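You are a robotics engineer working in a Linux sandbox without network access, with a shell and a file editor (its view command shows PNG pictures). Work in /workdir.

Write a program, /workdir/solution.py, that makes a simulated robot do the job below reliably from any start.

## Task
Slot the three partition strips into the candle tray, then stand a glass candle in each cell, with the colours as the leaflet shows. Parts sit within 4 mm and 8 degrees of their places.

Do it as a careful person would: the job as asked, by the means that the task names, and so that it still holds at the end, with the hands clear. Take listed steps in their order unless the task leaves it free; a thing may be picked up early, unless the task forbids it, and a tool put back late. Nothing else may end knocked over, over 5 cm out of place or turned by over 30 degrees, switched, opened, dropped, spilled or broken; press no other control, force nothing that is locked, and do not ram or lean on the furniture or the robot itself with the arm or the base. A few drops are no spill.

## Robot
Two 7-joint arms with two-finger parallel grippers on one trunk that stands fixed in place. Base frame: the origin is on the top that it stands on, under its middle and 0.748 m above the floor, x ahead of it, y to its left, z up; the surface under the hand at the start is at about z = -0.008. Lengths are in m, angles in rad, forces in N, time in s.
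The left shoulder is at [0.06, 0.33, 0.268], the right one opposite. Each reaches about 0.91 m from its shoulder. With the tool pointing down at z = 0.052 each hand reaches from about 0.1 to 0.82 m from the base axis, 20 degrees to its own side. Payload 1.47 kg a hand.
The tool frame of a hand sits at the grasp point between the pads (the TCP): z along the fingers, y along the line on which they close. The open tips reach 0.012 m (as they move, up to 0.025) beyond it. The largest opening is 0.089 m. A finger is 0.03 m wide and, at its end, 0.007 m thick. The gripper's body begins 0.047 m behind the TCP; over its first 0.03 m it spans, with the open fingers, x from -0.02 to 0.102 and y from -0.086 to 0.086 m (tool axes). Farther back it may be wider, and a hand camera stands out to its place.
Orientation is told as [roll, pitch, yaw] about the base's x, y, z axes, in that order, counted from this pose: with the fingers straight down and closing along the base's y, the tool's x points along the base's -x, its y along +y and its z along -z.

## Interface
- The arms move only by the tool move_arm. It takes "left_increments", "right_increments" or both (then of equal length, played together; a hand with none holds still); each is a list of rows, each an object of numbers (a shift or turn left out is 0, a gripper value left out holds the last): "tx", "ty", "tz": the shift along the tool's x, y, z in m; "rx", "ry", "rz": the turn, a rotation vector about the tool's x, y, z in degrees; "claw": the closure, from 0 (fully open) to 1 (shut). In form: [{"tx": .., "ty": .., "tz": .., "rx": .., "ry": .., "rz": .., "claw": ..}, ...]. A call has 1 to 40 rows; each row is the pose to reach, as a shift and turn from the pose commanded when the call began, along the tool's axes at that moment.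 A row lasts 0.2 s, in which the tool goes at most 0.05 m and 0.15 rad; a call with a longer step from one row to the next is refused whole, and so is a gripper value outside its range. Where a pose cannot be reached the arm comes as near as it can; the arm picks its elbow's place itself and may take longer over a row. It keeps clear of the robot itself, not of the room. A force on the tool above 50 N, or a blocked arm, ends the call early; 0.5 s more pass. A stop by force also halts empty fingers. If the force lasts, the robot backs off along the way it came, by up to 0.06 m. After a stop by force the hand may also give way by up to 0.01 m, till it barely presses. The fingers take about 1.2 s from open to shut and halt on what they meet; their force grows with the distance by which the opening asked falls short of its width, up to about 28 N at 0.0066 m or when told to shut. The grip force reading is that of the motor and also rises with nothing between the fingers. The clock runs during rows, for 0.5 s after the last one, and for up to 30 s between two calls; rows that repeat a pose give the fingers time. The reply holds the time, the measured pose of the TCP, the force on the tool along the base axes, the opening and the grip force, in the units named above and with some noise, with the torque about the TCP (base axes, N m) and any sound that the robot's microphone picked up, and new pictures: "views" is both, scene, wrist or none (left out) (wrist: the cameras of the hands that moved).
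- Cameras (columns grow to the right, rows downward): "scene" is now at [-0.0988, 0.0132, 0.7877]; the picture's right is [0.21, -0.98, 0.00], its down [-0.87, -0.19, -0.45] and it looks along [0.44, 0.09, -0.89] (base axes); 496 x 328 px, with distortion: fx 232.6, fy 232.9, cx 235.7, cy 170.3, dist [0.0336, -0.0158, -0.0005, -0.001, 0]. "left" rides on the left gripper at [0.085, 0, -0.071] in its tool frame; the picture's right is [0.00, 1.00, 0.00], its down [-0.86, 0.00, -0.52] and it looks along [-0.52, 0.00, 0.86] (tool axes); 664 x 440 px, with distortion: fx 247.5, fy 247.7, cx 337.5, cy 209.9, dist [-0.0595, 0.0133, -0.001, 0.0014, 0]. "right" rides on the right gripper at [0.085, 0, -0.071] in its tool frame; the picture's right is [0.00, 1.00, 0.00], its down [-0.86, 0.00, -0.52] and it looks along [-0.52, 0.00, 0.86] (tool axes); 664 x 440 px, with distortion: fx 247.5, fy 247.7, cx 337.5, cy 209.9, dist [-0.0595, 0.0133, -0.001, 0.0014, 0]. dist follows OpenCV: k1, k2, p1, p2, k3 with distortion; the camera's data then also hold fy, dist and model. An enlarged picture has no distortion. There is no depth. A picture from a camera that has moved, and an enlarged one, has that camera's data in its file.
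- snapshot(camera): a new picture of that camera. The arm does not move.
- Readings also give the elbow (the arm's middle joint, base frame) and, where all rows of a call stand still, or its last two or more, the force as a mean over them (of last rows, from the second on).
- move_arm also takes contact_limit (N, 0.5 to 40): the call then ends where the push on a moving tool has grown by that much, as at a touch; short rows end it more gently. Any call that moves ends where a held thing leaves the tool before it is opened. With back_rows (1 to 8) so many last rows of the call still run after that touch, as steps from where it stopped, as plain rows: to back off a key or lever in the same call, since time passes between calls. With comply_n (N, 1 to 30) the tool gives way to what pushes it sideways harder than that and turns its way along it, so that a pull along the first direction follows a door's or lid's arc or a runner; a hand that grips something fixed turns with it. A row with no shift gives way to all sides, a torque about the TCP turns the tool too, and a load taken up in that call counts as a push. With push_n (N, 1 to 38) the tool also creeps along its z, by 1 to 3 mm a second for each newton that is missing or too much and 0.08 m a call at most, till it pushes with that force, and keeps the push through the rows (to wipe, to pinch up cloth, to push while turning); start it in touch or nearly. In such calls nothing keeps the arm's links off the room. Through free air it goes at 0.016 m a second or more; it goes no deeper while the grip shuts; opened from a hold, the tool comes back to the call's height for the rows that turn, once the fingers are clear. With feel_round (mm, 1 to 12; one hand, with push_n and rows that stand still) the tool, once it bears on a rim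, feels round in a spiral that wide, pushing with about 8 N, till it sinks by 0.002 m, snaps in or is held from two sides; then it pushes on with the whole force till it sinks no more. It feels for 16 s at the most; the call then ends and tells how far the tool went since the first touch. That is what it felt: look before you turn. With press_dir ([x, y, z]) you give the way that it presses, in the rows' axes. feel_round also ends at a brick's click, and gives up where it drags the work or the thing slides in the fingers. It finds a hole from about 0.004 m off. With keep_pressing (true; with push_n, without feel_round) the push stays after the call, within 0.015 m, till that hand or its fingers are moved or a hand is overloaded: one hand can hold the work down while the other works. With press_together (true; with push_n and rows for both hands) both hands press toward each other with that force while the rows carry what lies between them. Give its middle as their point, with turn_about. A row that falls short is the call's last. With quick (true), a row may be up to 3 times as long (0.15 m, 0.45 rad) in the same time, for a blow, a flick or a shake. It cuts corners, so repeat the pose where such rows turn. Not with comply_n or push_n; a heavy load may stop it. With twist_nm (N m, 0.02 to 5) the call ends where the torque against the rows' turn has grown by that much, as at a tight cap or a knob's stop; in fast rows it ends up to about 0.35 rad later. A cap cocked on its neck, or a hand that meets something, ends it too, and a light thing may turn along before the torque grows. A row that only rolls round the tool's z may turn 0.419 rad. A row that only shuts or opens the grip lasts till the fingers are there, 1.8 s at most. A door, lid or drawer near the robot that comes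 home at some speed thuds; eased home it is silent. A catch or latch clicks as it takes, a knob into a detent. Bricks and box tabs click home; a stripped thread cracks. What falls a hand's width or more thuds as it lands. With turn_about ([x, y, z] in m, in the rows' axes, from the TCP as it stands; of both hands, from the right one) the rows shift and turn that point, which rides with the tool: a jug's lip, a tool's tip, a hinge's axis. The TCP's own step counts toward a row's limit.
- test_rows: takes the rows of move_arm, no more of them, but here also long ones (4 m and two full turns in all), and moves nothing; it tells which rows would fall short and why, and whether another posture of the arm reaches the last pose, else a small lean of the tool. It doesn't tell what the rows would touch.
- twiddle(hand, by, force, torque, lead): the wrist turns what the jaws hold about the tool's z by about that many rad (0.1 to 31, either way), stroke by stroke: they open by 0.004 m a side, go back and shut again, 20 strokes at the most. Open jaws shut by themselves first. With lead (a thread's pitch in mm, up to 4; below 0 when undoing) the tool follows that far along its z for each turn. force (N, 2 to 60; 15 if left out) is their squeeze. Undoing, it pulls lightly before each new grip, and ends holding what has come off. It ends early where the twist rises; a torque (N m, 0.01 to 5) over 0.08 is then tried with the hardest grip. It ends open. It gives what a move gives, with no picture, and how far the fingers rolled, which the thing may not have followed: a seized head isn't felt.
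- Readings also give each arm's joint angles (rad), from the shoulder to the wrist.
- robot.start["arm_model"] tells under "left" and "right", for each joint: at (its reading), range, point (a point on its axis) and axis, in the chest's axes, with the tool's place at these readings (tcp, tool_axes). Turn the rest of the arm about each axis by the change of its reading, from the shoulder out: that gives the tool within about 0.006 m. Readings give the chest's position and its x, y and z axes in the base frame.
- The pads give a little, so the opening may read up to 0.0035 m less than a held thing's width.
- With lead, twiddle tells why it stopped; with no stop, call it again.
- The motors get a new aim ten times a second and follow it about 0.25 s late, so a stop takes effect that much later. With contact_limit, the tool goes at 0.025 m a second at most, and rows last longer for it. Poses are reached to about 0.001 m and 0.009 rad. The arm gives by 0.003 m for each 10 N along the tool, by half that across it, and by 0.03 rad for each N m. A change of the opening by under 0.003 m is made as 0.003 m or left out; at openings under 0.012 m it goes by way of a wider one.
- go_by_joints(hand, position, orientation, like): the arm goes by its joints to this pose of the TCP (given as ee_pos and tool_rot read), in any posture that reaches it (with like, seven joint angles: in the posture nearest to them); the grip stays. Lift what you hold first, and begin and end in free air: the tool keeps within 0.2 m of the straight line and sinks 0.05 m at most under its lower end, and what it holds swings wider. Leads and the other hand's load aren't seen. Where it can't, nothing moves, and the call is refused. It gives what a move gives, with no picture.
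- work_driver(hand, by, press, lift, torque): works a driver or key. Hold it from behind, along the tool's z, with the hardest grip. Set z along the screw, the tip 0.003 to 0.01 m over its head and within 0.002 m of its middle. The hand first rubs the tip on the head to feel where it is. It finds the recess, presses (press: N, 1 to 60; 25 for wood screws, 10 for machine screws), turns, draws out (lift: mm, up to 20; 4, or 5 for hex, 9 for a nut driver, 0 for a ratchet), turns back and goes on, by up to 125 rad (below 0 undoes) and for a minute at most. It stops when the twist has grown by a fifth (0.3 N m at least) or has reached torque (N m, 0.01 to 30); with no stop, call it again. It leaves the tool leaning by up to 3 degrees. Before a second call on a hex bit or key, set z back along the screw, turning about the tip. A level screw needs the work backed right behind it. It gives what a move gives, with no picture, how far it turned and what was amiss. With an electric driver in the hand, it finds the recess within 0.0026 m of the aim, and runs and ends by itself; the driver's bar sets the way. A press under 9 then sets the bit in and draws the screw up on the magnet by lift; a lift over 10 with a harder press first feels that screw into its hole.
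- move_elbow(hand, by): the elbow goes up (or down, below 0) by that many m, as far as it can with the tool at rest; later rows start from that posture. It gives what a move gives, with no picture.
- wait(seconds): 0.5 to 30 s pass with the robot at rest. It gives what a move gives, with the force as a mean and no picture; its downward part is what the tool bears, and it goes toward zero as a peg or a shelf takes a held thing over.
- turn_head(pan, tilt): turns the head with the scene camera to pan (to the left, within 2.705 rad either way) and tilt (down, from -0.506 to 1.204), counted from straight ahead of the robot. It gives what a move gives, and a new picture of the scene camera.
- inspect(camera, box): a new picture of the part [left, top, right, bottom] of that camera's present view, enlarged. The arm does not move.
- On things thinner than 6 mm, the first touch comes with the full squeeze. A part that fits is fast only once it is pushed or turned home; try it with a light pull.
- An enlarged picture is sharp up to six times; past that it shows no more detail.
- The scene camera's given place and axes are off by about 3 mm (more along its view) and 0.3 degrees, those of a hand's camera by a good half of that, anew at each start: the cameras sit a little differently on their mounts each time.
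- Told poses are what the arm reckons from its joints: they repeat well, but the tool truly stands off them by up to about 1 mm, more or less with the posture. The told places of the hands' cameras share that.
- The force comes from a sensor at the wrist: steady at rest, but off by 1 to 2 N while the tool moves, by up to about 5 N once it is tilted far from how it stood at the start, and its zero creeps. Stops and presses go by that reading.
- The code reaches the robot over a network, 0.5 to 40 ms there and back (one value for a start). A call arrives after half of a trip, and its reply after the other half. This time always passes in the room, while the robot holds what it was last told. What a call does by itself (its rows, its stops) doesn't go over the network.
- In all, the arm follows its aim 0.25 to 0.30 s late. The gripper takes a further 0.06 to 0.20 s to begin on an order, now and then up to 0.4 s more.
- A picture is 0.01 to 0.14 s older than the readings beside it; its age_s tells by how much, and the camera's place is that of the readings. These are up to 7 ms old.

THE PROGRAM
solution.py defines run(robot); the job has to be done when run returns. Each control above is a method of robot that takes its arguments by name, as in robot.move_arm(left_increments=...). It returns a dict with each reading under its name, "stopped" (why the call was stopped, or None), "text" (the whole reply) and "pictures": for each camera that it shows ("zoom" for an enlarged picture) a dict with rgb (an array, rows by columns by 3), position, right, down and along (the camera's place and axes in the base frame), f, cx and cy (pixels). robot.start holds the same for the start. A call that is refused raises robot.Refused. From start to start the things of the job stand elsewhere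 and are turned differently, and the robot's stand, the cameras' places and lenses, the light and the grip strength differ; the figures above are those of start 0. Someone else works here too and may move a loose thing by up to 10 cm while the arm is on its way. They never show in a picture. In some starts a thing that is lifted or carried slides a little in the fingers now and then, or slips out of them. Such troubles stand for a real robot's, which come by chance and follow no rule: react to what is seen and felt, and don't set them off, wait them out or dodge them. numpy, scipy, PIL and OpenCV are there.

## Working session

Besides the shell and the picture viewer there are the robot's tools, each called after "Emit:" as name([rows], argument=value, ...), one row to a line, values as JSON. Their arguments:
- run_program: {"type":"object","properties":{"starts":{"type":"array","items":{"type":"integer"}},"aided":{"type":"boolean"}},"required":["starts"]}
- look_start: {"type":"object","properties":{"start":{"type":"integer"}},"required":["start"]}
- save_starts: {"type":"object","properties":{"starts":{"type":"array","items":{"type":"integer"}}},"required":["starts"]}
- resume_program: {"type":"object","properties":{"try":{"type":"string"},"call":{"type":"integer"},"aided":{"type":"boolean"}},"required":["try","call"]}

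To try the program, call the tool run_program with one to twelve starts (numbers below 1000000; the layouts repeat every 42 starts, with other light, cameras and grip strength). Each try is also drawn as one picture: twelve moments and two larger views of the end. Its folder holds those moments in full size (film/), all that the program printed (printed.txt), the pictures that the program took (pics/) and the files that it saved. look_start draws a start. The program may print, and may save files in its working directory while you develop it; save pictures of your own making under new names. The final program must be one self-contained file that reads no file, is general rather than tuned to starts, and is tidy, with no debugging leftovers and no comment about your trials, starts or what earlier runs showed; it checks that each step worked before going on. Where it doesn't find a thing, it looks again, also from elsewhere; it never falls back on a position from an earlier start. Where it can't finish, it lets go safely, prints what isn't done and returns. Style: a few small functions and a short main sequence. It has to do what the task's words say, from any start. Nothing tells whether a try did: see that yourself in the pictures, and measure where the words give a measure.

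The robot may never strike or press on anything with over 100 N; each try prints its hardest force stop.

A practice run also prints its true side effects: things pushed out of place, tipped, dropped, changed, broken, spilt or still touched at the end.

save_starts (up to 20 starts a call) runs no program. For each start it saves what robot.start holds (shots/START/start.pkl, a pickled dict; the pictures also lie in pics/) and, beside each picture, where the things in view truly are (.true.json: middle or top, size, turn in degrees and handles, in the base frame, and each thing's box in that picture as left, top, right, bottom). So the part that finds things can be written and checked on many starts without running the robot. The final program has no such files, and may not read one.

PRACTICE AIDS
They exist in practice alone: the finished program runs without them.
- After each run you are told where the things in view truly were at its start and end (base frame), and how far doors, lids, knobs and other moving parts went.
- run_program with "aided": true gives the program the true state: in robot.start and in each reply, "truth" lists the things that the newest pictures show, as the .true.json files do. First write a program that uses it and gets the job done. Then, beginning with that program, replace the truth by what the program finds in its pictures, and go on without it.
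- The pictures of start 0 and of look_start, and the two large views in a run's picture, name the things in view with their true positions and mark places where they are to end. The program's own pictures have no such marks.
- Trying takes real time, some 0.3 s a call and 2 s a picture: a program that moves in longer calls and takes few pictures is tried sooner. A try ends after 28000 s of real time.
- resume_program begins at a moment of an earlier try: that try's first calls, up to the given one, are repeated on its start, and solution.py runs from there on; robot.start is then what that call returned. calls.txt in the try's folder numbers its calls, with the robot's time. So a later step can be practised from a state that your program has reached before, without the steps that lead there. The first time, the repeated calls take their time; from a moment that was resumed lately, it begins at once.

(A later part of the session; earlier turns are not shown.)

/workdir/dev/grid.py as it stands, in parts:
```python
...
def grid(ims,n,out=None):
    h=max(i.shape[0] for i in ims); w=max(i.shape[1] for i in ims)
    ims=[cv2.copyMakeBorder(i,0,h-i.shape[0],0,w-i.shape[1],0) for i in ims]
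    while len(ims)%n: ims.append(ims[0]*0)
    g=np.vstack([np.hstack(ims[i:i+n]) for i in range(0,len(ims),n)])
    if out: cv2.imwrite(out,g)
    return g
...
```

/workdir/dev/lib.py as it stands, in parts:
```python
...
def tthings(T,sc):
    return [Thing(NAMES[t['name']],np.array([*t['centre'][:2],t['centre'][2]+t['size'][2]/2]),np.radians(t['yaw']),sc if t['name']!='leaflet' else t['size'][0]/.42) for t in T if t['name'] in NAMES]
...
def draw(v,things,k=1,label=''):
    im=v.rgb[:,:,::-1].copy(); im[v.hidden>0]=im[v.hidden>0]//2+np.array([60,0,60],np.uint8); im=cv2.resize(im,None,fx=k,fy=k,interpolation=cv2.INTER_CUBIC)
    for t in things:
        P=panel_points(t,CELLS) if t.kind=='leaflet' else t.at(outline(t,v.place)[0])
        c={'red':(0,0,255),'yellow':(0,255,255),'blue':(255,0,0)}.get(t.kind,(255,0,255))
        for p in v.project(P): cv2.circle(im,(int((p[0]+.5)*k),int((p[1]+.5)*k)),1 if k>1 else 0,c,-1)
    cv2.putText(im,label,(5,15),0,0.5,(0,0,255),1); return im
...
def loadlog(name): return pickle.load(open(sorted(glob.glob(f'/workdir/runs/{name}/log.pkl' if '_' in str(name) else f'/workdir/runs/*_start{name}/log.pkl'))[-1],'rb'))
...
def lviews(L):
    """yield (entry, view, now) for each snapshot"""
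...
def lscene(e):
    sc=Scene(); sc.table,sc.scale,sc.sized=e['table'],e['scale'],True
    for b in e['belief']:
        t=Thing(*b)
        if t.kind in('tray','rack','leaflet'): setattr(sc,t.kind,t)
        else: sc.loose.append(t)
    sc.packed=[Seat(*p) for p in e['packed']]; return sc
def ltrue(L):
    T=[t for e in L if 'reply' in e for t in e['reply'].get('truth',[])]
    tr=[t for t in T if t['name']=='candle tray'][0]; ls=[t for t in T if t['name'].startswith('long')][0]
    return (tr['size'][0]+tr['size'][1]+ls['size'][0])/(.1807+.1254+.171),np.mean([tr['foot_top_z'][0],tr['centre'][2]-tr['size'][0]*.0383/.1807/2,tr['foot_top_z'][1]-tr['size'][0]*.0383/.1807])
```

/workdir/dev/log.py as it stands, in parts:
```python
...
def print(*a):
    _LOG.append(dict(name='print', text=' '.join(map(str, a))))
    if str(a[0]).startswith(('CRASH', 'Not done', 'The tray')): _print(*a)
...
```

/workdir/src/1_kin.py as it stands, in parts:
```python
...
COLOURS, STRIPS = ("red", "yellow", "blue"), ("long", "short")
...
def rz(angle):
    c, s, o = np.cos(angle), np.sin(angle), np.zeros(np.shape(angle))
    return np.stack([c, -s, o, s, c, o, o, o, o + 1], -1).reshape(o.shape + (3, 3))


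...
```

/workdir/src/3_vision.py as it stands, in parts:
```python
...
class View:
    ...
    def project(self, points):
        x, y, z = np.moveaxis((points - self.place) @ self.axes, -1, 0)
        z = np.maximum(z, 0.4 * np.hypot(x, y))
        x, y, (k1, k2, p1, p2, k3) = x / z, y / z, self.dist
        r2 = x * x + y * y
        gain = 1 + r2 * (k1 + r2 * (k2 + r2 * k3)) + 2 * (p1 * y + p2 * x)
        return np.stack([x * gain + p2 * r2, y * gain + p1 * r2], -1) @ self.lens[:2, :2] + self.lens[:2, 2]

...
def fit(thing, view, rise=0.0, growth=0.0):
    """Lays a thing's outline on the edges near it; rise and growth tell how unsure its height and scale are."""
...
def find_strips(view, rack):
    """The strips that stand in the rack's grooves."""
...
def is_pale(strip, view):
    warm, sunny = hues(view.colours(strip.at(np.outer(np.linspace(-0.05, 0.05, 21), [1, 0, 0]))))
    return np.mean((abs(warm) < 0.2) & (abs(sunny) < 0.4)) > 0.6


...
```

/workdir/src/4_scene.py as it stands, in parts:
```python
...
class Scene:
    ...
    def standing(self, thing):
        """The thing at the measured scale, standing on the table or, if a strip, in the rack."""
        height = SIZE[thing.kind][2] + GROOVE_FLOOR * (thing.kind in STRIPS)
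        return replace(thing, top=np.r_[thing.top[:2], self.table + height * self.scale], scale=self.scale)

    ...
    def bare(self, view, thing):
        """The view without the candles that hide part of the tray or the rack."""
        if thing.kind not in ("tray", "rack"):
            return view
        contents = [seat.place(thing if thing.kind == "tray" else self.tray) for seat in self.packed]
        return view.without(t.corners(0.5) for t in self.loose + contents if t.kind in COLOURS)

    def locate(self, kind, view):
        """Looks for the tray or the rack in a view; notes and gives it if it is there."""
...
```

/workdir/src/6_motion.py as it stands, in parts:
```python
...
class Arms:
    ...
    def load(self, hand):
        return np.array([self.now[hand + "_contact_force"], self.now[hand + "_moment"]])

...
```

```bash
cd /workdir && cat src/4_scene.py src/5_plan.py src/6_motion.py
```

```text
# --------------------------------------------------------------------- scene

class Scene:
    """What is known of the table and the things on it."""

    def __init__(self):
        self.table, self.scale, self.sized = -0.005, 1.0, False
        self.tray = self.rack = self.leaflet = self.colours = None
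        self.loose, self.packed, self.refused = [], [], []

    def things(self):
        holders = [holder for holder in (self.tray, self.rack) if holder]
        return holders + self.loose + [seat.place(self.tray) for seat in self.packed]

    def parts(self, *kinds):
        return [part for part in self.loose if part.kind in kinds]

    def bulk_distance(self, points):
        """Distance to the leaflet and to whatever may stand far ahead or behind."""
        outskirts = np.maximum(0.42 - abs(points[..., 0] - 0.22), points[..., 2] - 0.15)
        return np.minimum(outskirts, self.leaflet.distance(points) if self.leaflet else 1.0)

    def was_refused(self, hand, tcp, axes):
        return any(hand == by and norm((tcp - at)[:2]) < 0.015
                   and abs(axes - turned).max() < 0.4 and abs(axes - turned)[2, 0] < 0.1
                   for by, at, turned in self.refused)

    def standing(self, thing):
        """The thing at the measured scale, standing on the table or, if a strip, in the rack."""
        height = SIZE[thing.kind][2] + GROOVE_FLOOR * (thing.kind in STRIPS)
        return replace(thing, top=np.r_[thing.top[:2], self.table + height * self.scale], scale=self.scale)

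    def resize(self, table, scale):
        self.table, self.scale, self.sized = table, scale, True
        self.tray, self.rack, *self.loose = (t and self.standing(t) for t in (self.tray, self.rack, *self.loose))

    def bare(self, view, thing):
        """The view without the candles that hide part of the tray or the rack."""
        if thing.kind not in ("tray", "rack"):
            return view
        contents = [seat.place(thing if thing.kind == "tray" else self.tray) for seat in self.packed]
        return view.without(t.corners(0.5) for t in self.loose + contents if t.kind in COLOURS)

    def locate(self, kind, view):
        """Looks for the tray or the rack in a view; notes and gives it if it is there."""
        known, beside = (self.tray, self.rack) if kind == "tray" else (self.rack, self.tray)
        view = view.without([beside.corners(0.5)] if beside else [])
        scales, growth = ((self.scale,), 0.0) if self.sized else ((0.93, 1.0, 1.07), 0.05)
        guesses = search(view, kind, self.table + SIZE[kind][2] * self.scale, scales)
        if known:
            guesses = [known] + [replace(guess, yaw=known.yaw + wrap(guess.yaw - known.yaw, np.pi))
                                 for guess in guesses if guess.apart(known) < 0.2]
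        best = max((fit(guess, self.bare(view, guess), 0.001, growth) for guess in guesses), key=lambda seen: seen.score)
        if not best or best.score < (0.03 if known else 0.13):
            return None
        self.scale = best.thing.scale
        setattr(self, kind, self.standing(best.thing))
        return getattr(self, kind)

    def forget(self, part):
        self.loose = [old for old in self.loose if old.apart(part) > 0.025]

    def note(self, found):
        for part in found:
            self.forget(part)
            self.loose.append(self.standing(part))

    def note_candles(self, view, discs):
        """Notes the candles that are neither in the tray nor printed on the leaflet."""
        def is_loose(candle):
            sight = np.linspace(view.place, candle.top - UP * candle.size[2], 80)
            return not (self.tray and self.tray.distance(sight[-1]) < 0.005
                        or self.leaflet and self.leaflet.distance(sight).min() < 0.01)

        self.note([candle for candle in find_candles(view, discs, self.table, self.scale) if is_loose(candle)])

    def take_in(self, view):
        """Notes all that a view shows, and gives the leaflet if it is in it."""
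        discs = pale_discs(view)
        leaflet = find_leaflet(view, discs, self.table)
        self.leaflet = leaflet or self.leaflet
        self.locate("tray", view)
        self.note_candles(view, discs)
        if self.sized and not self.rack:
            self.locate("rack", view)
        return leaflet

    def refresh(self, thing, view):
        """Brings the tray or a loose part up to date from a close view; gives None if it isn't there."""
        if thing.kind == "tray":
            return self.locate("tray", view)
        self.forget(thing)
        self.note_candles(view, pale_discs(view))
        seen = confirm(next((part for part in self.parts(thing.kind) if part.apart(thing) < 0.025), thing), view)
        self.note([seen] if seen else [])
        return seen and self.standing(seen)


# ------------------------------------------------------------------ planning

@dataclass
class Grip:
    """A way to hold a part: where its top's middle is from the TCP, in level tool axes."""
    hand: str
    tilt: float
    offset: np.ndarray

    def pose(self, top, heading):
        return top - level(heading) @ self.offset, level(heading) @ ry(self.tilt)

    def held(self, part, tcp, axes):
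        return replace(part, top=tcp + axes @ ry(-self.tilt) @ self.offset, yaw=np.arctan2(axes[1, 0], axes[0, 0]))


def grips_for(part, hand, tilt):
    """A strip is held by its middle; a candle a little aside, to clear its neighbours."""
    pad, depth, aside = {"long": (FINGER_TIP, 0.020, [0.0]), "short": (FINGER_TIP, STRIP_BITE, [0.0])}.get(
        part.kind, (0.015, 0.0075 * part.scale, [-0.005, 0.005]))
    return [Grip(hand, tilt, ry(tilt) @ UP * pad - [x, 0, depth]) for x in aside]


def cheapest(options):
    return min(options, key=lambda option: option[0])


def penalty(gap, wanted):
    return np.maximum(1 - gap / wanted, 0) ** 2


def crowding(scene, hand, q, tool_shape):
    """Cost of each posture for coming near the robot's body and the things round it."""
    centres, radii = arm_spheres(hand, q, tool_shape)
    loose = np.min([centres[..., 2] - scene.table] + [t.distance(centres) for t in scene.things()], 0)
    return (4 * penalty(body_gap(hand, centres, radii), 0.035)
            + 4 * penalty((loose - radii).min(1), 0.012)
            + penalty((scene.bulk_distance(centres) - radii).min(1), 0.04))


def best_posture(scene, hand, tcp, axes, opening=OPEN):
    """Cost and joint angles of the easiest posture for a tool pose."""
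    q = postures(hand, tcp, axes)
    if not len(q):
        return np.inf, None
    elbow_lean = link_frames(hand, q)[2][1][:, 2, 1]
    cost = (crowding(scene, hand, q, hand_shape(opening)) + 3 * elbow_lean ** 2 + 0.3 * q[:, 2] ** 2
            + 0.5 * penalty(np.minimum(q - JOINT_MIN, JOINT_MAX - q), 0.4).sum(1)
            + 0.3 * penalty(q[:, 3] - 0.7, 1.5) + 5 * penalty(JOINT_MAX[3] - q[:, 3], 0.15) + 0.01 * q[:, 6] ** 2)
    return cost.min(), q[cost.argmin()]


def finger_gap(tcp, axes, opening, things):
    """Least gap between the ends of the fingers and the things beside them."""
    corners = ((0.015, 0, 0.022), (0.015, 0.007, 0.022), (0.015, 0.007, 0.01), (0.008, 0.013, 0.014), (0, 0.013, 0.014))
    outline = np.array([(i * x, j * (opening / 2 + y), z) for i, j in product((1, -1), (1, -1)) for x, y, z in corners])
    return min([t.distance(tcp + outline @ axes.T).min() for t in things], default=1.0)


def best_heading(scene, grip, spot, opening):
    """Cost and heading of the best way to hold a part at a spot."""
    steps = 2 if spot.kind in STRIPS else 24
    beside = [t for t in scene.things() if t.kind in COLOURS and t.apart(spot) > 0.02]
    ranked = []
    for heading in spot.yaw + np.arange(steps) * 2 * np.pi / steps:
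        tcp, axes = grip.pose(spot.top, heading)
        gap = finger_gap(tcp, axes, opening, beside)
        if gap > 0.002 and not scene.was_refused(grip.hand, tcp, axes):
            cost = best_posture(scene, grip.hand, tcp, axes, opening)[0] + 3 * penalty(gap, 0.012)
            ranked.append((cost, heading))
    return min(ranked, default=(np.inf, 0.0))


def plan_transfer(scene, part, place):
    """Cost and grip with which one hand best takes a part to a place."""
    best = np.inf, None
    for tilt in (0.0, 0.25, -0.25, 0.5, 0.7):
        if best[0] < 3 * abs(tilt):
            break
        for grip in (g for hand in SIDE for g in grips_for(part, hand, tilt)):
            cost = 3 * abs(tilt) + best_heading(scene, grip, part, part.width + APPROACH_GAP)[0]
            if cost < best[0]:
                cost += best_heading(scene, grip, place, part.width + RELEASE_GAP)[0]
                best = cheapest([best, (cost, grip)])
    return best


def route(scene, hand, start, goal, tool_shape):
    """Postures that lead to the goal in short hops, drawing the arm in and up if need be."""
    def drawn_in(q, bend):
        return np.array([min(q[0] + q[2], 1.35), bend[0], 0, bend[1], 0, np.pi - sum(bend), q[6]])

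    def spaced(corners, step):
        pace = np.array([1, 1, 1, 1, 0.7, 0.7, 0.5])
        return np.vstack([np.linspace(a, b, int(max(*abs(b - a) * pace, abs((b - a)[[0, 2]].sum())) / step) + 2)[1:]
                          for a, b in zip(corners, corners[1:])])

    ways = [[start, goal]]
    for bend in ((-0.4, 2.52), (-0.6, 2.25)):
        ways += [[start, drawn_in((start + goal) / 2, bend), goal],
                 [start, drawn_in(start, bend), drawn_in(goal, bend), goal]]
    costs = [crowding(scene, hand, spaced(way, 0.06), tool_shape).max() + 0.1 * len(way) for way in ways]
    return spaced(ways[int(np.argmin(costs))], 0.7)


# -------------------------------------------------------------------- motion

class Arms:
    """The robot's controls, spoken to in poses of the base frame."""

    def __init__(self, robot):
        self.robot, self.now = robot, robot.start
        self.aim = {hand: self.pose(hand) for hand in SIDE}

    def pose(self, hand):
        turn = Rotation.from_euler("xyz", self.now[hand + "_tool_rot"])
        return np.array(self.now[hand + "_ee_pos"]), turn.as_matrix() @ DOWN

    def joints(self, hand):
        return np.array(self.now[hand + "_joint angles"])

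    def opening(self, hand):
        return self.now[hand + "_gripper_width"]

    def load(self, hand):
        return np.array([self.now[hand + "_contact_force"], self.now[hand + "_moment"]])

    def arrived(self, hand, reply, tcp, axes):
        """Takes in a move's reply and tells whether the hand got to its aim."""
        self.now = reply
        at, turned = self.pose(hand)
        there = not reply["stopped"] and norm(at - tcp) < 0.003 and abs(turned - axes).max() < 0.025
        self.aim[hand] = (tcp, axes) if there else (at, turned)
        return there

    def rows(self, hand, tcp, axes, step):
        start, start_axes = self.aim[hand]
        shift = (tcp - start) @ start_axes
        turn = Rotation.from_matrix(start_axes.T @ axes).as_rotvec(degrees=True)
        count = min(39, int(max(norm(shift) / step, norm(turn) / 7)) + 1)
        return [dict(zip(("tx", "ty", "tz", "rx", "ry", "rz"), (np.r_[shift, turn] * part).tolist()))
                for part in [*np.arange(1, count + 1) / count, 1.0]]

    def can_reach(self, hand, tcp, axes):
        reply = self.robot.test_rows(**{hand + "_increments": self.rows(hand, tcp, axes, 0.02)})
        return "fall short" not in reply["text"]

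    def line(self, hand, tcp, axes, step=0.025, opening=None, **options):
        """Moves the tool in a straight line."""
        rows = self.rows(hand, tcp, axes, step)
        if opening is not None:
            rows[0]["claw"] = float(np.clip(1 - opening / OPEN, 0, 1))
        return self.arrived(hand, self.robot.move_arm(**{hand + "_increments": rows}, **options), tcp, axes)

    def shift(self, hand, by, **options):
        return self.line(hand, self.aim[hand][0] + by, self.aim[hand][1], **options)

    def jaws(self, hand, opening):
        row = {"claw": float(np.clip(1 - opening / OPEN, 0, 1))}
        self.now = self.robot.move_arm(**{hand + "_increments": [row]})
        return self.opening(hand)

    def hop(self, hand, q, pose=None, splits=2):
        """Moves by the joints to a posture near by, in halves if that is refused."""
        tcp, axes = pose or link_frames(hand, q)[-1]
        angles = Rotation.from_matrix(axes @ DOWN).as_euler("xyz")
        try:
            reply = self.robot.go_by_joints(hand=hand, position=tcp.tolist(),
                                            orientation=angles.tolist(), like=q.tolist())
        except self.robot.Refused:
            return (splits > 0 and self.hop(hand, (self.joints(hand) + q) / 2, None, splits - 1)
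                    and self.hop(hand, q, pose, splits - 1))
        return self.arrived(hand, reply, tcp, axes)
```

```bash
cd /workdir && cat src/7_worker.py src/8_job.py
```

```text
class Worker(Arms):
    """The robot with what it knows of the scene, of its cameras and of the part in its hand."""

    def __init__(self, robot):
        super().__init__(robot)
        self.scene, self.fix = Scene(), {"scene": np.zeros(6)}
        self.grip = self.part = self.origin = None

    def holds(self, hand):
        return bool(self.grip and self.grip.hand == hand and self.opening(hand) > 0.4 * self.part.width)

    def rise(self, hand, height=0.16):
        if (lift := height - self.pose(hand)[0][2]) > 0.02:
            self.shift(hand, lift * UP, step=0.015)

    def travel(self, hand, q, pose=None):
        """Takes an arm to a posture, on a route clear of all that is known."""
        self.rise(hand)
        load = [(0, 0, 0.055, 0.024)] * self.holds(hand)
        *stops, _ = route(self.scene, hand, self.joints(hand), q, np.vstack([hand_shape(self.opening(hand)), *load]))
        return all(self.hop(hand, stop) for stop in stops) and self.hop(hand, q, pose)

    def park(self, hand):
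        return norm(self.pose(hand)[0] - link_frames(hand, PARKED)[-1][0]) < 0.01 or self.travel(hand, PARKED)

    def visit(self, hand, tcp, axes, above=0.0):
        """Parks the other hand and brings this one above a pose that it can go down to."""
        q = best_posture(self.scene, hand, tcp + above * UP, axes)[1]
        there = (q is not None and self.park(other(hand)) and self.travel(hand, q, (tcp + above * UP, axes))
                 and self.can_reach(hand, tcp, axes))
        if not there:
            self.scene.refused.append((hand, tcp, axes))
        return there

    def look(self, camera):
        """A new view, without the hand that carries the camera and what that holds."""
        view = View(self.robot.snapshot(camera=camera)["pictures"][camera], self.fix[camera])
        if camera not in SIDE:
            return view
        load = [self.grip.held(self.part, *self.pose(camera)).corners()] if self.holds(camera) else []
        return view.without(hand_bodies(*self.pose(camera), self.opening(camera)) + load)


# ------------------------------------------------------------------- looking

def get_ready(worker):
    """Raises and parks the hands, and on the way finds how their cameras sit."""
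    for hand in SIDE:
        shots = [(worker.robot.start["pictures"][hand], *worker.pose(hand))]
        worker.rise(hand, 0.34)
        shots.append((worker.robot.snapshot(camera=hand)["pictures"][hand], *worker.pose(hand)))
        worker.fix[hand] = camera_fix(shots)
    for hand in (*SIDE, *SIDE):
        worker.park(hand)
    worker.now = worker.robot.turn_head(pan=0.0, tilt=1.15)


def read_leaflet(worker, camera, view, leaflet):
    """The colours of the cells, from an enlarged picture of the leaflet's view from above, or None."""
    corners = view.project(panel_points(leaflet, rectangle(4.0, 3.0)[:, 0, :2])).clip(0, view.rgb.shape[1::-1])
    box = [int(edge) for edge in (*corners.min(0), *corners.max(0))]
    zoom = View(worker.robot.inspect(camera=camera, box=box)["pictures"]["zoom"], worker.fix[camera])
    leaflet = find_leaflet(zoom, pale_discs(zoom), worker.scene.table)
    colours = leaflet and read_colours(zoom, leaflet)
    return colours if colours and all(colours) else None


def glance(worker, camera):
    view = worker.look(camera)
    if (leaflet := worker.scene.take_in(view)) and not worker.scene.colours:
        worker.scene.colours = read_leaflet(worker, camera, view, leaflet)
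    return view


def survey(worker, found):
    """Looks from one place after another until something is found; tells whether it was."""
    if not found() and all(worker.park(hand) for hand in SIDE):
        glance(worker, "scene")
    for (x, y, heading), hand in product(VIEWPOINTS, ("right", "left")):
        if not found() and worker.visit(hand, np.array([x, y * SIDE[hand], 0.3]), level(np.radians(heading) * SIDE[hand])):
            glance(worker, hand)
    return found()


def hover_over(worker, thing, height):
    """Brings whichever hand is best placed above a thing, and tells which."""
    for _ in range(6):
        _, heading, grip = cheapest((*best_heading(worker.scene, grip, thing, OPEN), grip)
                                    for grip in (Grip(hand, 0.0, height * UP) for hand in SIDE))
        if worker.visit(grip.hand, *grip.pose(thing.top, heading)):
            return grip.hand
    raise Setback(f"no hand gets above the {thing.kind}")


def size_up(worker):
    """Finds the table's height and the parts' scale from how large the tray looks from two heights."""
    scene, hand, looks = worker.scene, hover_over(worker, worker.scene.tray, HOVER), []
    for height in (0.0, 0.33):
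        worker.rise(hand, height)
        view = worker.look(hand)
        if not scene.locate("tray", view):
            raise Setback("the tray isn't seen from above")
        tray = fit(scene.tray, scene.bare(view, scene.tray), growth=0.05).thing
        looks.append((view.place[2], (view.place[2] - tray.top[2]) / tray.scale))
    (near, seems_near), (far, seems_far) = looks
    scale = (far - near) / (seems_far - seems_near)
    if not abs(scale - scene.scale) < 0.06:
        raise Setback("two looks at the tray disagree")
    scene.resize(view.place[2] - scale * (seems_far + SIZE["tray"][2]), scale)
    glance(worker, hand)


def learn_job(worker):
    """Finds the tray, reads the leaflet and measures the parts."""
    scene = worker.scene
    scene.tray = None
    if not survey(worker, lambda: scene.tray and scene.colours):
        raise Setback("the leaflet can't be read" if scene.tray else "the tray isn't found")
    size_up(worker)
    survey(worker, lambda: scene.rack and len(scene.parts(*COLOURS)) >= len(CELLS))


def find_parts(worker, kind):
    """The loose parts of a kind; they are searched for if none is known."""
    scene = worker.scene
    if kind in COLOURS:
        survey(worker, lambda: scene.parts(kind))
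    elif not scene.parts(kind) and survey(worker, lambda: scene.rack):
        view = worker.look(hover_over(worker, scene.rack, HOVER + 0.04))
        scene.rack = scene.locate("rack", view)
        scene.note(find_strips(view, scene.rack) if scene.rack else [])
    if not scene.parts(kind):
        raise Setback("no such part is seen")
    return scene.parts(kind)


# ------------------------------------------------------------------ handling

def approach(worker, grip, mark, spot_at, opening, clearance):
    """Brings the hand just above a spot that goes with a mark, which it keeps in sight in case it is moved.

    Gives the mark as last seen and the hand's pose at the spot.
    """
    scene, hand = worker.scene, grip.hand
    for _ in range(5):
        cost, heading = best_heading(scene, grip, spot_at(mark), opening)
        if cost == np.inf:
            break
        there = worker.visit(hand, *grip.pose(spot_at(mark).top, heading), HOVER)
        check_hold(worker)
        if not there:
            continue
        expected, mark = mark, scene.refresh(mark, worker.look(hand))
        if not mark:
            raise Setback(f"the {NAMES[expected.kind]} is no longer where it was")
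        spot = spot_at(mark)
        if spot.apart(spot_at(expected)) < 0.012:
            tcp, axes = grip.pose(spot.top, heading + mark.yaw - expected.yaw)
            worker.line(hand, tcp + clearance * UP, axes, opening=None if worker.grip else opening)
            view = scene.bare(worker.look(hand), mark)
            check_hold(worker)
            again = fit(mark, view, 0.001)
            if again.score > -0.05 and spot_at(again.thing).apart(spot) < 0.0025:
                mark = scene.standing(again.thing) if again and again.score > 0.1 else mark
                return mark, *grip.pose(spot_at(mark).top, heading + mark.yaw - expected.yaw)
    raise Setback(f"the {hand} hand doesn't get to the {NAMES[mark.kind]}")


def check_hold(worker):
    if worker.grip and not worker.holds(worker.grip.hand):
        raise Setback("it is not in the fingers")


def pick(worker, grip, part):
    """Takes hold of a part and lifts it."""
    hand = grip.hand
    part, tcp, axes = approach(worker, grip, part, lambda mark: mark, part.width + APPROACH_GAP, 0.035)
    if not worker.line(hand, tcp, axes, contact_limit=6):
        raise Setback("the fingers met something on the way down")
    worker.scene.forget(part)
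    miss = (tcp - worker.pose(hand)[0]) @ axes @ ry(-grip.tilt) * [1, 0, 1]
    worker.grip, worker.part, worker.origin = replace(grip, offset=grip.offset + miss), part, (tcp, axes)
    if abs(worker.jaws(hand, 0.0) - part.width) > 0.004:
        raise Setback("the fingers closed on something else")
    check_hold(worker)
    worker.shift(hand, HOVER * UP, step=0.015)
    check_hold(worker)


def lower(worker, tcp, axes):
    """Lowers the held part gently, and tells whether it got down.

    Where it catches, it is eased the way that it is pushed, and away from the end that bears.
    """
    hand, reach, aim = worker.grip.hand, worker.part.size[0] / 2, tcp[:2]
    step = 0.0008 if worker.part.kind in STRIPS else 0.0016
    free = worker.load(hand)
    for _ in range(14):
        depth = max(worker.aim[hand][0][2] - 39 * step, tcp[2] - 0.005)
        clear = worker.line(hand, np.r_[aim, depth], axes, step, contact_limit=3)
        if worker.pose(hand)[0][2] < tcp[2] + (0.0 if clear else 0.01):
            return True
        if not worker.holds(hand):
            break
        if worker.now["stopped"]:
            worker.shift(hand, -0.0008 * UP)
            force, moment = worker.load(hand) - free
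            aim = worker.aim[hand][0][:2]
            print("caught", ((worker.pose(hand)[0] - tcp) @ axes * 1000).round(1), (force @ axes).round(1), (moment @ axes * 1000).round())
            if force[2] > 0.8:
                aim = aim + (0.002 * force - 0.0009 * np.cross(UP, moment) / reach)[:2] / max(force[2], 1.5)
                worker.shift(hand, 0.003 * UP)
                worker.line(hand, np.r_[aim, worker.aim[hand][0][2]], axes)
    return False


def let_go(worker):
    hand, worker.grip = worker.grip.hand, None
    worker.jaws(hand, max(worker.part.width + RELEASE_GAP, 0.013))
    worker.rise(hand)


def press_home(worker, hand, strip):
    """Presses a strip's middle down with the shut fingertips, and tells whether it is home."""
    tcp, axes = worker.aim[hand]
    home = strip.top - FINGER_TIP * axes[:, 2] + 0.015 * abs(axes[2, 0]) * UP
    worker.line(hand, home + (STRIP_BITE + 0.01) * UP, axes, opening=0.0)
    worker.line(hand, home - 0.005 * UP, axes, step=0.0015, contact_limit=8)
    proud = worker.pose(hand)[0][2] - home[2]
    print("proud", proud)
    worker.line(hand, tcp, axes)
    return proud < 0.003


def place(worker, seat):
    """Puts the held part into its seat; a short strip as far as the fingers clear the long one."""
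    def spot_at(tray):
        spot = seat.place(tray)
        return replace(spot, top=spot.top + (seat.kind == "short") * STRIP_BITE * UP)

    _, tcp, axes = approach(worker, worker.grip, worker.scene.tray, spot_at, worker.part.width + RELEASE_GAP,
                            {"long": 0.05, "short": 0.042}.get(seat.kind, 0.057))
    if not lower(worker, tcp, axes):
        raise Setback("it doesn't go in")
    let_go(worker)


def is_seated(worker, seat, hand):
    """Checks from above that a seat is filled, and a strip's also by touch."""
    view = worker.look(hand)
    if not (tray := worker.scene.locate("tray", view)):
        return False
    if seat.kind in STRIPS:
        return is_pale(seat.place(tray), view) and press_home(worker, hand, seat.place(tray))
    candle = confirm(seat.place(tray), view)
    return bool(candle) and candle.apart(seat.place(tray)) < 0.006


def put_back(worker):
    """Returns a held part to where it was taken from, and clears the hand."""
    hand = worker.grip.hand
    if worker.holds(hand) and worker.visit(hand, *worker.origin, HOVER):
        worker.shift(hand, (0.03 - HOVER) * UP)
        lower(worker, *worker.origin)
        worker.scene.note([worker.part])
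    let_go(worker)


def pack(worker, seat):
    """Fetches the handiest part for a seat and puts it in."""
    scene = worker.scene
    _, grip, part = cheapest((*plan_transfer(scene, part, seat.place(scene.tray)), part)
                             for part in find_parts(worker, seat.kind))
    if not grip:
        scene.loose, scene.refused = [], []
        raise Setback("no hand reaches both it and its seat")
    pick(worker, grip, part)
    place(worker, seat)
    if not is_seated(worker, seat, grip.hand):
        print("UNSEEN", seat)
    scene.packed.append(seat)


def persist(step, worker, *details):
    """Tries a step several times, and tells whether it worked."""
    for _ in range(8):
        try:
            step(worker, *details)
            return True
        except Setback as setback:
            print("Trying again:", *details, setback)
            if worker.grip:
                put_back(worker)
    return False


def run(robot):
    worker = Worker(robot)
    get_ready(worker)
    if not persist(learn_job, worker):
        return print("Not done: nothing is packed.")
    seats = [Seat("long", "tray", 0, 0), Seat("short", "tray", -0.5, 0, np.pi / 2), Seat("short", "tray", 0.5, 0, np.pi / 2)]
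    seats += [Seat(colour, "tray", *cell) for colour, cell in zip(worker.scene.colours, CELLS)]
    while seats and persist(pack, worker, seats[0]):
        seats.pop(0)
    for hand in SIDE:
        worker.park(hand)
    print("Not done: " + ", ".join(map(str, seats)) if seats else "The tray is packed.")
```

```bash
cd /workdir; cat dev/lib.py dev/log.py dev/sub.py dev/t10.py; ls runs | tail -30
```

```text
import sys,time; sys.path.insert(0,'/workdir/dev')
from common import *
for f in sorted(glob.glob('/workdir/src/*.py')): exec(compile(open(f).read(),f,'exec'))
np.set_printoptions(precision=2,suppress=True,linewidth=200)
RUNS={0:'008_start0',**{s:f'009_start{s}' for s in (1,3,7,8,12,15,16,18)},**{s:f'010_start{s}' for s in (5,14,20,23,29)}}
def tool(r): h=r['hand']; return np.array(r['now'][h+'_ee_pos']),Rotation.from_euler('xyz',r['now'][h+'_tool_rot']).as_matrix()@DOWN
def loadrec(s):
    rec=pickle.load(open(f'/workdir/runs/{RUNS[s]}/rec.pkl','rb'))
    fix={h:camera_fix([(r['pic'],*tool(r)) for r in rec if r['hand']==h and r['tag'] in('start','survey','cal')][:2]) for h in SIDE}; fix['scene']=np.zeros(6)
    return rec,fix
NAMES={'candle tray':'tray','long partition strip':'long','short partition strip':'short','glass candle':'red','leaflet':'leaflet'}
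def tthings(T,sc):
    return [Thing(NAMES[t['name']],np.array([*t['centre'][:2],t['centre'][2]+t['size'][2]/2]),np.radians(t['yaw']),sc if t['name']!='leaflet' else t['size'][0]/.42) for t in T if t['name'] in NAMES]
def tscale(rec): t=[t for r in rec for t in r['truth'] if t['name']=='candle tray'][0]; return (t['size'][0]+t['size'][1])/(.1807+.1254),t['centre'][2]-t['size'][2]/2
def draw(v,things,k=1,label=''):
    im=v.rgb[:,:,::-1].copy(); im[v.hidden>0]=im[v.hidden>0]//2+np.array([60,0,60],np.uint8); im=cv2.resize(im,None,fx=k,fy=k,interpolation=cv2.INTER_CUBIC)
    for t in things:
        P=panel_points(t,CELLS) if t.kind=='leaflet' else t.at(outline(t,v.place)[0])
        c={'red':(0,0,255),'yellow':(0,255,255),'blue':(255,0,0)}.get(t.kind,(255,0,255))
        for p in v.project(P): cv2.circle(im,(int((p[0]+.5)*k),int((p[1]+.5)*k)),1 if k>1 else 0,c,-1)
    cv2.putText(im,label,(5,15),0,0.5,(0,0,255),1); return im
def mkview(r,fix):
    v=View(r['pic'],fix[r['hand']])
    return v if r['hand']=='scene' else v.without(hand_bodies(*tool(r),r['now'][r['hand']+'_gripper_width']))
def loadlog(name): return pickle.load(open(sorted(glob.glob(f'/workdir/runs/{name}/log.pkl' if '_' in str(name) else f'/workdir/runs/*_start{name}/log.pkl'))[-1],'rb'))
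def lpose(now,h): return np.array(now[h+'_ee_pos']),Rotation.from_euler('xyz',now[h+'_tool_rot']).as_matrix()@DOWN
def lviews(L):
    """yield (entry, view, now) for each snapshot"""
    now=L[0]['reply']
    for e in L:
        r=e.get('reply')
        if r and 'left_ee_pos' in r: now=r
        if e['name']=='snapshot' and (c:=e['args']['camera']) in e['fix']:
            v=View(r['pictures'][c],e['fix'][c])
            if c in SIDE:
                load=[Grip(*e['grip']).held(Thing(*e['part']),*lpose(now,c)).corners()] if e['grip'] and e['grip'][0]==c else []
                v=v.without(hand_bodies(*lpose(now,c),now[c+'_gripper_width'])+load)
            yield e,v,now
def lscene(e):
    sc=Scene(); sc.table,sc.scale,sc.sized=e['table'],e['scale'],True
    for b in e['belief']:
        t=Thing(*b)
        if t.kind in('tray','rack','leaflet'): setattr(sc,t.kind,t)
        else: sc.loose.append(t)
    sc.packed=[Seat(*p) for p in e['packed']]; return sc
def ltrue(L):
    T=[t for e in L if 'reply' in e for t in e['reply'].get('truth',[])]
    tr=[t for t in T if t['name']=='candle tray'][0]; ls=[t for t in T if t['name'].startswith('long')][0]
    return (tr['size'][0]+tr['size'][1]+ls['size'][0])/(.1807+.1254+.171),np.mean([tr['foot_top_z'][0],tr['centre'][2]-tr['size'][0]*.0383/.1807/2,tr['foot_top_z'][1]-tr['size'][0]*.0383/.1807])


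# ---- development wrapper: records all calls
import pickle, time, traceback, sys
_run, _LOG, _W = run, [], []
_init = Worker.__init__
def _new_init(self, robot):
    _init(self, robot); _W.append(self)
Worker.__init__ = _new_init
_print = print
def print(*a):
    _LOG.append(dict(name='print', text=' '.join(map(str, a))))
    if str(a[0]).startswith(('CRASH', 'Not done', 'The tray')): _print(*a)
class _Spy:
    def __init__(self, robot): self._r = robot; self.start = robot.start; self.Refused = robot.Refused; self.n = 0
    def __getattr__(self, name):
        def call(**k):
            st = [f.name for f in traceback.extract_stack()[:-1]]; st = [s for s in st[len(st) - st[::-1].index('run'):] if s not in ('persist', '<genexpr>', 'pack')]
            sc = _W[0].scene; th = lambda t: t and (t.kind, t.top.copy(), float(t.yaw), float(t.scale)); self.n += 1
            e = dict(name=name, n=self.n, stack=st, args={a: (b if 'incr' not in a else b[-1:]) for a, b in k.items()}, cpu=time.process_time(), fix=dict(_W[0].fix), table=sc.table, scale=sc.scale,
                     belief=[th(t) for t in [sc.tray, sc.rack, sc.leaflet, *sc.loose] if t], packed=[(s.kind, s.holder, s.x, s.y, s.turn) for s in sc.packed], grip=_W[0].grip and (_W[0].grip.hand, _W[0].grip.tilt, _W[0].grip.offset), part=th(_W[0].part))
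            _LOG.append(e)
            try: r = getattr(self._r, name)(**k)
            except self.Refused as x: e['refused'] = str(x); raise
            e['reply'] = r; return r
        return call
def run(robot):
    _LOG.append(dict(name='start', n=0, stack=[], args={}, reply=robot.start, cpu=time.process_time())); t0 = time.time()
    try: _run(_Spy(robot))
    except Exception as x: print('CRASH', repr(x), [(f.name, f.lineno) for f in traceback.extract_tb(x.__traceback__)][-4:])
    finally:
        pickle.dump(_LOG, open('log.pkl', 'wb')); _print('colours', _W[0].scene.colours and ''.join(c[0] for c in _W[0].scene.colours), 'table %.4f scale %.4f real %.0f cpu %.0f' % (_W[0].scene.table, _W[0].scene.scale, time.time() - t0, time.process_time()))
def sub(f,a,b):
    f='/workdir/src/'+f if not '/' in f else f
    s=open(f).read(); assert s.count(a)==1,(f,s.count(a),a); open(f,'w').write(s.replace(a,b))

import re
def repl(f,name,new):
    f='/workdir/src/'+f; s=open(f).read(); m=re.search(r'^def %s\(.*?(?=^\n\n|\Z)'%name,s,re.S|re.M); open(f,'w').write(s[:m.start()]+new.lstrip('\n')+s[m.end():])
exec(open('dev/lib.py').read())
ims=[]
for s in sys.argv[1:]:
    L=loadlog(s); sc,table=ltrue(L)
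    for e,v,now in lviews(L):
        if e['stack']==['find_parts','look']:
            S=lscene(e); k=S.rack; R=S.locate('rack',v); TT=tthings(e['reply']['truth'],sc)
            F=find_strips(v,R) if R else []
            print(s,e['n'],k.top,R and '%.2f'%fit(R,v).score,[f.kind for f in F],[(t.kind,round(float((q:=fit(S.standing(t),v)).score),2),bool(q.pinned),bool(is_pale(q.thing,v))) for t in TT if t.kind in STRIPS])
            ims.append(draw(v,[R or k]+F,1,s)); break
grid(ims[:6],3,'view/a.png')
010_start14
010_start20
010_start23
010_start29
010_start5
011_start0
011_start1
011_start3
011_start7
012_start0
012_start1
012_start16
012_start3
012_start7
012_start8
013_start3
014_start3
015_start3
016_start10
016_start11
016_start12
016_start13
016_start14
016_start2
016_start3
016_start4
016_start5
016_start6
016_start7
016_start9
```

```bash
cd /workdir && cat > dev/t11.py <<'E'
exec(open('dev/lib.py').read())
import os
# collect all rack looks
D=[]
for d in sorted(glob.glob('runs/01[1-9]_start*/log.pkl')+glob.glob('runs/0[2-9]*_start*/log.pkl')):
    name=d.split('/')[1]; L=loadlog(name)
    try: sc,table=ltrue(L)
    except Exception: continue
    n=0
    for e,v,now in lviews(L):
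        if 'find_parts' in e['stack'] and 'survey' not in e['stack'] and n<2:
            n+=1; D.append((name,e['n'],lscene(e),v,tthings(e['reply']['truth'],sc)))
pickle.dump(D,open('dev/racklooks.pkl','wb')); print(len(D))
E
python dev/t11.py; cat > dev/t12.py <<'E'
exec(open('dev/lib.py').read())
D=pickle.load(open('dev/racklooks.pkl','rb')); ims=[]
for name,n,S,v,TT in D:
    k=S.rack; f0=fit(k,S.bare(v,k),0.001); R=S.locate('rack',v)
    ls=[t for t in TT if t.kind=='long']
    F=find_strips(v,R or k)
    print(name,n,'prior',ls and ((ls[0].top-k.top)@rz(k.yaw)*1000)[:2].round(),'%.2f %d'%(f0.score,f0.pinned),R and '%.2f'%fit(R,v).score,[f.kind[0] for f in F],[(t.kind[0],round(float((q:=fit(S.standing(t),v)).score),2),int(q.pinned),int(is_pale(q.thing,v))) for t in TT if t.kind in STRIPS])
E
python dev/t12.py
```

```text
32
011_start0 29 prior [ -3. -39.] 0.40 1 0.40 ['l', 's', 's'] [('l', 0.23, 1, 1), ('s', 0.35, 1, 1), ('s', 0.19, 1, 1)]
011_start1 35 prior [ -2. -39.] 0.03 1 0.02 ['l', 's', 's'] [('l', 0.38, 1, 1), ('s', 0.25, 1, 1), ('s', 0.25, 1, 1)]
011_start3 26 prior [ -1. -33.] 0.18 1 0.09 ['l', 's', 's'] [('l', 0.37, 1, 1), ('s', 0.3, 1, 1), ('s', 0.3, 1, 1)]
011_start7 44 prior [-7. 37.] 0.39 1 0.39 ['s', 'l'] [('l', 0.28, 1, 1), ('s', 0.15, 1, 1), ('s', 0.14, 1, 1)]
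012_start0 29 prior [ -2. -38.] 0.40 1 0.40 ['l', 's', 's'] [('l', 0.23, 1, 1), ('s', 0.39, 1, 1), ('s', 0.24, 1, 1)]
012_start1 35 prior [ -2. -39.] 0.06 1 0.02 ['l', 's', 's'] [('l', 0.37, 1, 1), ('s', 0.26, 1, 1), ('s', 0.25, 1, 1)]
012_start1 93 prior [-227.   37.] 0.18 1 0.13 ['s'] [('l', 0.05, 1, 1), ('s', 0.43, 1, 1), ('s', 0.16, 1, 1)]
012_start16 45 prior [  0. -30.] 0.19 1 -0.01 ['l', 's', 's'] [('l', 0.37, 1, 1), ('s', 0.26, 1, 1), ('s', 0.26, 1, 1)]
012_start3 29 prior [ -1. -32.] 0.18 1 0.10 ['l', 's', 's'] [('l', 0.39, 1, 1), ('s', 0.29, 1, 1), ('s', 0.25, 1, 1)]
012_start7 43 prior [-3. 36.] 0.39 1 0.39 ['s', 'l'] [('l', 0.25, 1, 1), ('s', 0.14, 1, 1), ('s', 0.15, 1, 1)]
012_start7 92 prior [211. -51.] 0.35 1 0.35 ['s'] [('l', 0.02, 1, 1), ('s', 0.15, 1, 1), ('s', 0.06, 1, 1)]
012_start8 41 prior [ -1. -40.] 0.18 1 0.18 ['l', 's', 's'] [('l', 0.39, 1, 1), ('s', 0.38, 1, 1), ('s', 0.39, 1, 1)]
016_start10 45 prior [  0. -38.] 0.03 1 None ['l', 's', 's'] [('l', 0.37, 1, 1), ('s', 0.22, 1, 1), ('s', 0.23, 1, 1)]
016_start10 66 prior [ -2. -37.] 0.03 1 None ['l', 's', 's'] [('l', 0.36, 1, 1), ('s', 0.23, 1, 1), ('s', 0.29, 1, 1)]
016_start11 45 prior [ -1. -39.] -0.15 1 None ['l', 's', 's'] [('l', 0.38, 1, 1), ('s', 0.29, 1, 1), ('s', 0.32, 1, 1)]
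016_start11 66 prior [  0. -39.] -0.14 1 None ['s', 's', 's'] [('l', 0.35, 1, 1), ('s', 0.34, 1, 1), ('s', 0.32, 1, 1)]
016_start12 55 prior [ -6. -37.] -0.18 1 None ['l', 's'] [('l', 0.22, 1, 1), ('s', 0.07, 1, 1), ('s', 0.19, 1, 1)]
016_start12 66 prior [ -6. -37.] -0.08 1 None ['l', 's'] [('l', 0.27, 1, 1), ('s', 0.15, 1, 1), ('s', 0.2, 1, 1)]
016_start13 44 prior [  0. -39.] -0.01 1 None ['l', 's', 's'] [('l', 0.37, 1, 1), ('s', 0.24, 1, 1), ('s', 0.27, 1, 1)]
016_start13 65 prior [  0. -39.] -0.01 1 None ['l', 's', 's'] [('l', 0.36, 1, 1), ('s', 0.25, 1, 1), ('s', 0.29, 1, 1)]
016_start14 54 prior [  1. -41.] 0.37 1 0.37 ['s', 's'] [('l', 0.14, 1, 1), ('s', 0.29, 1, 1), ('s', 0.33, 1, 1)]
016_start14 57 prior [ -0. -43.] 0.38 1 0.37 ['s', 's'] [('l', 0.14, 1, 1), ('s', 0.26, 1, 1), ('s', 0.33, 1, 1)]
016_start2 53 prior [ -2. -40.] 0.40 1 0.40 ['l', 's', 's'] [('l', 0.23, 1, 1), ('s', 0.36, 1, 1), ('s', 0.17, 1, 1)]
016_start2 118 prior [-239.  -33.] 0.37 1 0.37 ['s'] [('l', -0.02, 1, 1), ('s', 0.15, 1, 1), ('s', 0.29, 1, 1)]
016_start3 38 prior [ -1. -32.] 0.17 1 0.08 ['l', 's', 's'] [('l', 0.35, 1, 1), ('s', 0.26, 1, 1), ('s', 0.26, 1, 1)]
016_start4 47 prior [ -0. -37.] -0.01 1 -0.03 ['l', 's', 's'] [('l', 0.35, 1, 1), ('s', 0.19, 1, 1), ('s', 0.18, 1, 1)]
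016_start5 29 prior [  2. -43.] 0.17 1 0.17 ['l', 's', 's'] [('l', 0.32, 1, 1), ('s', 0.2, 1, 1), ('s', 0.26, 1, 1)]
016_start6 29 prior [ -2. -41.] 0.18 1 0.18 ['l', 's', 's'] [('l', 0.39, 1, 1), ('s', 0.26, 1, 1), ('s', 0.31, 1, 1)]
016_start7 57 prior [ 1. 36.] 0.39 1 0.39 ['s', 'l'] [('l', 0.28, 1, 1), ('s', 0.14, 1, 1), ('s', 0.15, 1, 1)]
016_start7 115 prior [209. -52.] 0.35 1 0.36 ['s'] [('l', -0.04, 1, 1), ('s', 0.16, 1, 1), ('s', 0.04, 1, 1)]
016_start9 43 prior [ -0. -42.] -0.07 1 None ['l', 's', 's'] [('l', 0.33, 1, 1), ('s', 0.22, 1, 1), ('s', 0.18, 1, 1)]
016_start9 64 prior [ -0. -41.] 0.00 1 None ['l', 's', 's'] [('l', 0.3, 1, 1), ('s', 0.24, 1, 1), ('s', 0.26, 1, 1)]
```

```bash
cd /workdir && cat > dev/t13.py <<'E'
exec(open('dev/lib.py').read())
D=pickle.load(open('dev/racklooks.pkl','rb')); ims=[]
for name,n,S,v,TT in D:
    if (name[4:],n) in [('start11',66),('start12',55),('start14',54),('start7',57)]:
        k=S.rack
        im=draw(v,[k]+[fit(S.standing(t),v).thing for t in TT if t.kind in STRIPS],2,name)
        c=(v.project(k.top)*2).astype(int); c=np.clip(c,(400,300),(1328-400,880-300))
        ims.append(im[c[1]-300:c[1]+300,c[0]-400:c[0]+400])
grid(ims,2,'view/a.png')
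E
python dev/t13.py
```

```text
(no output)
```

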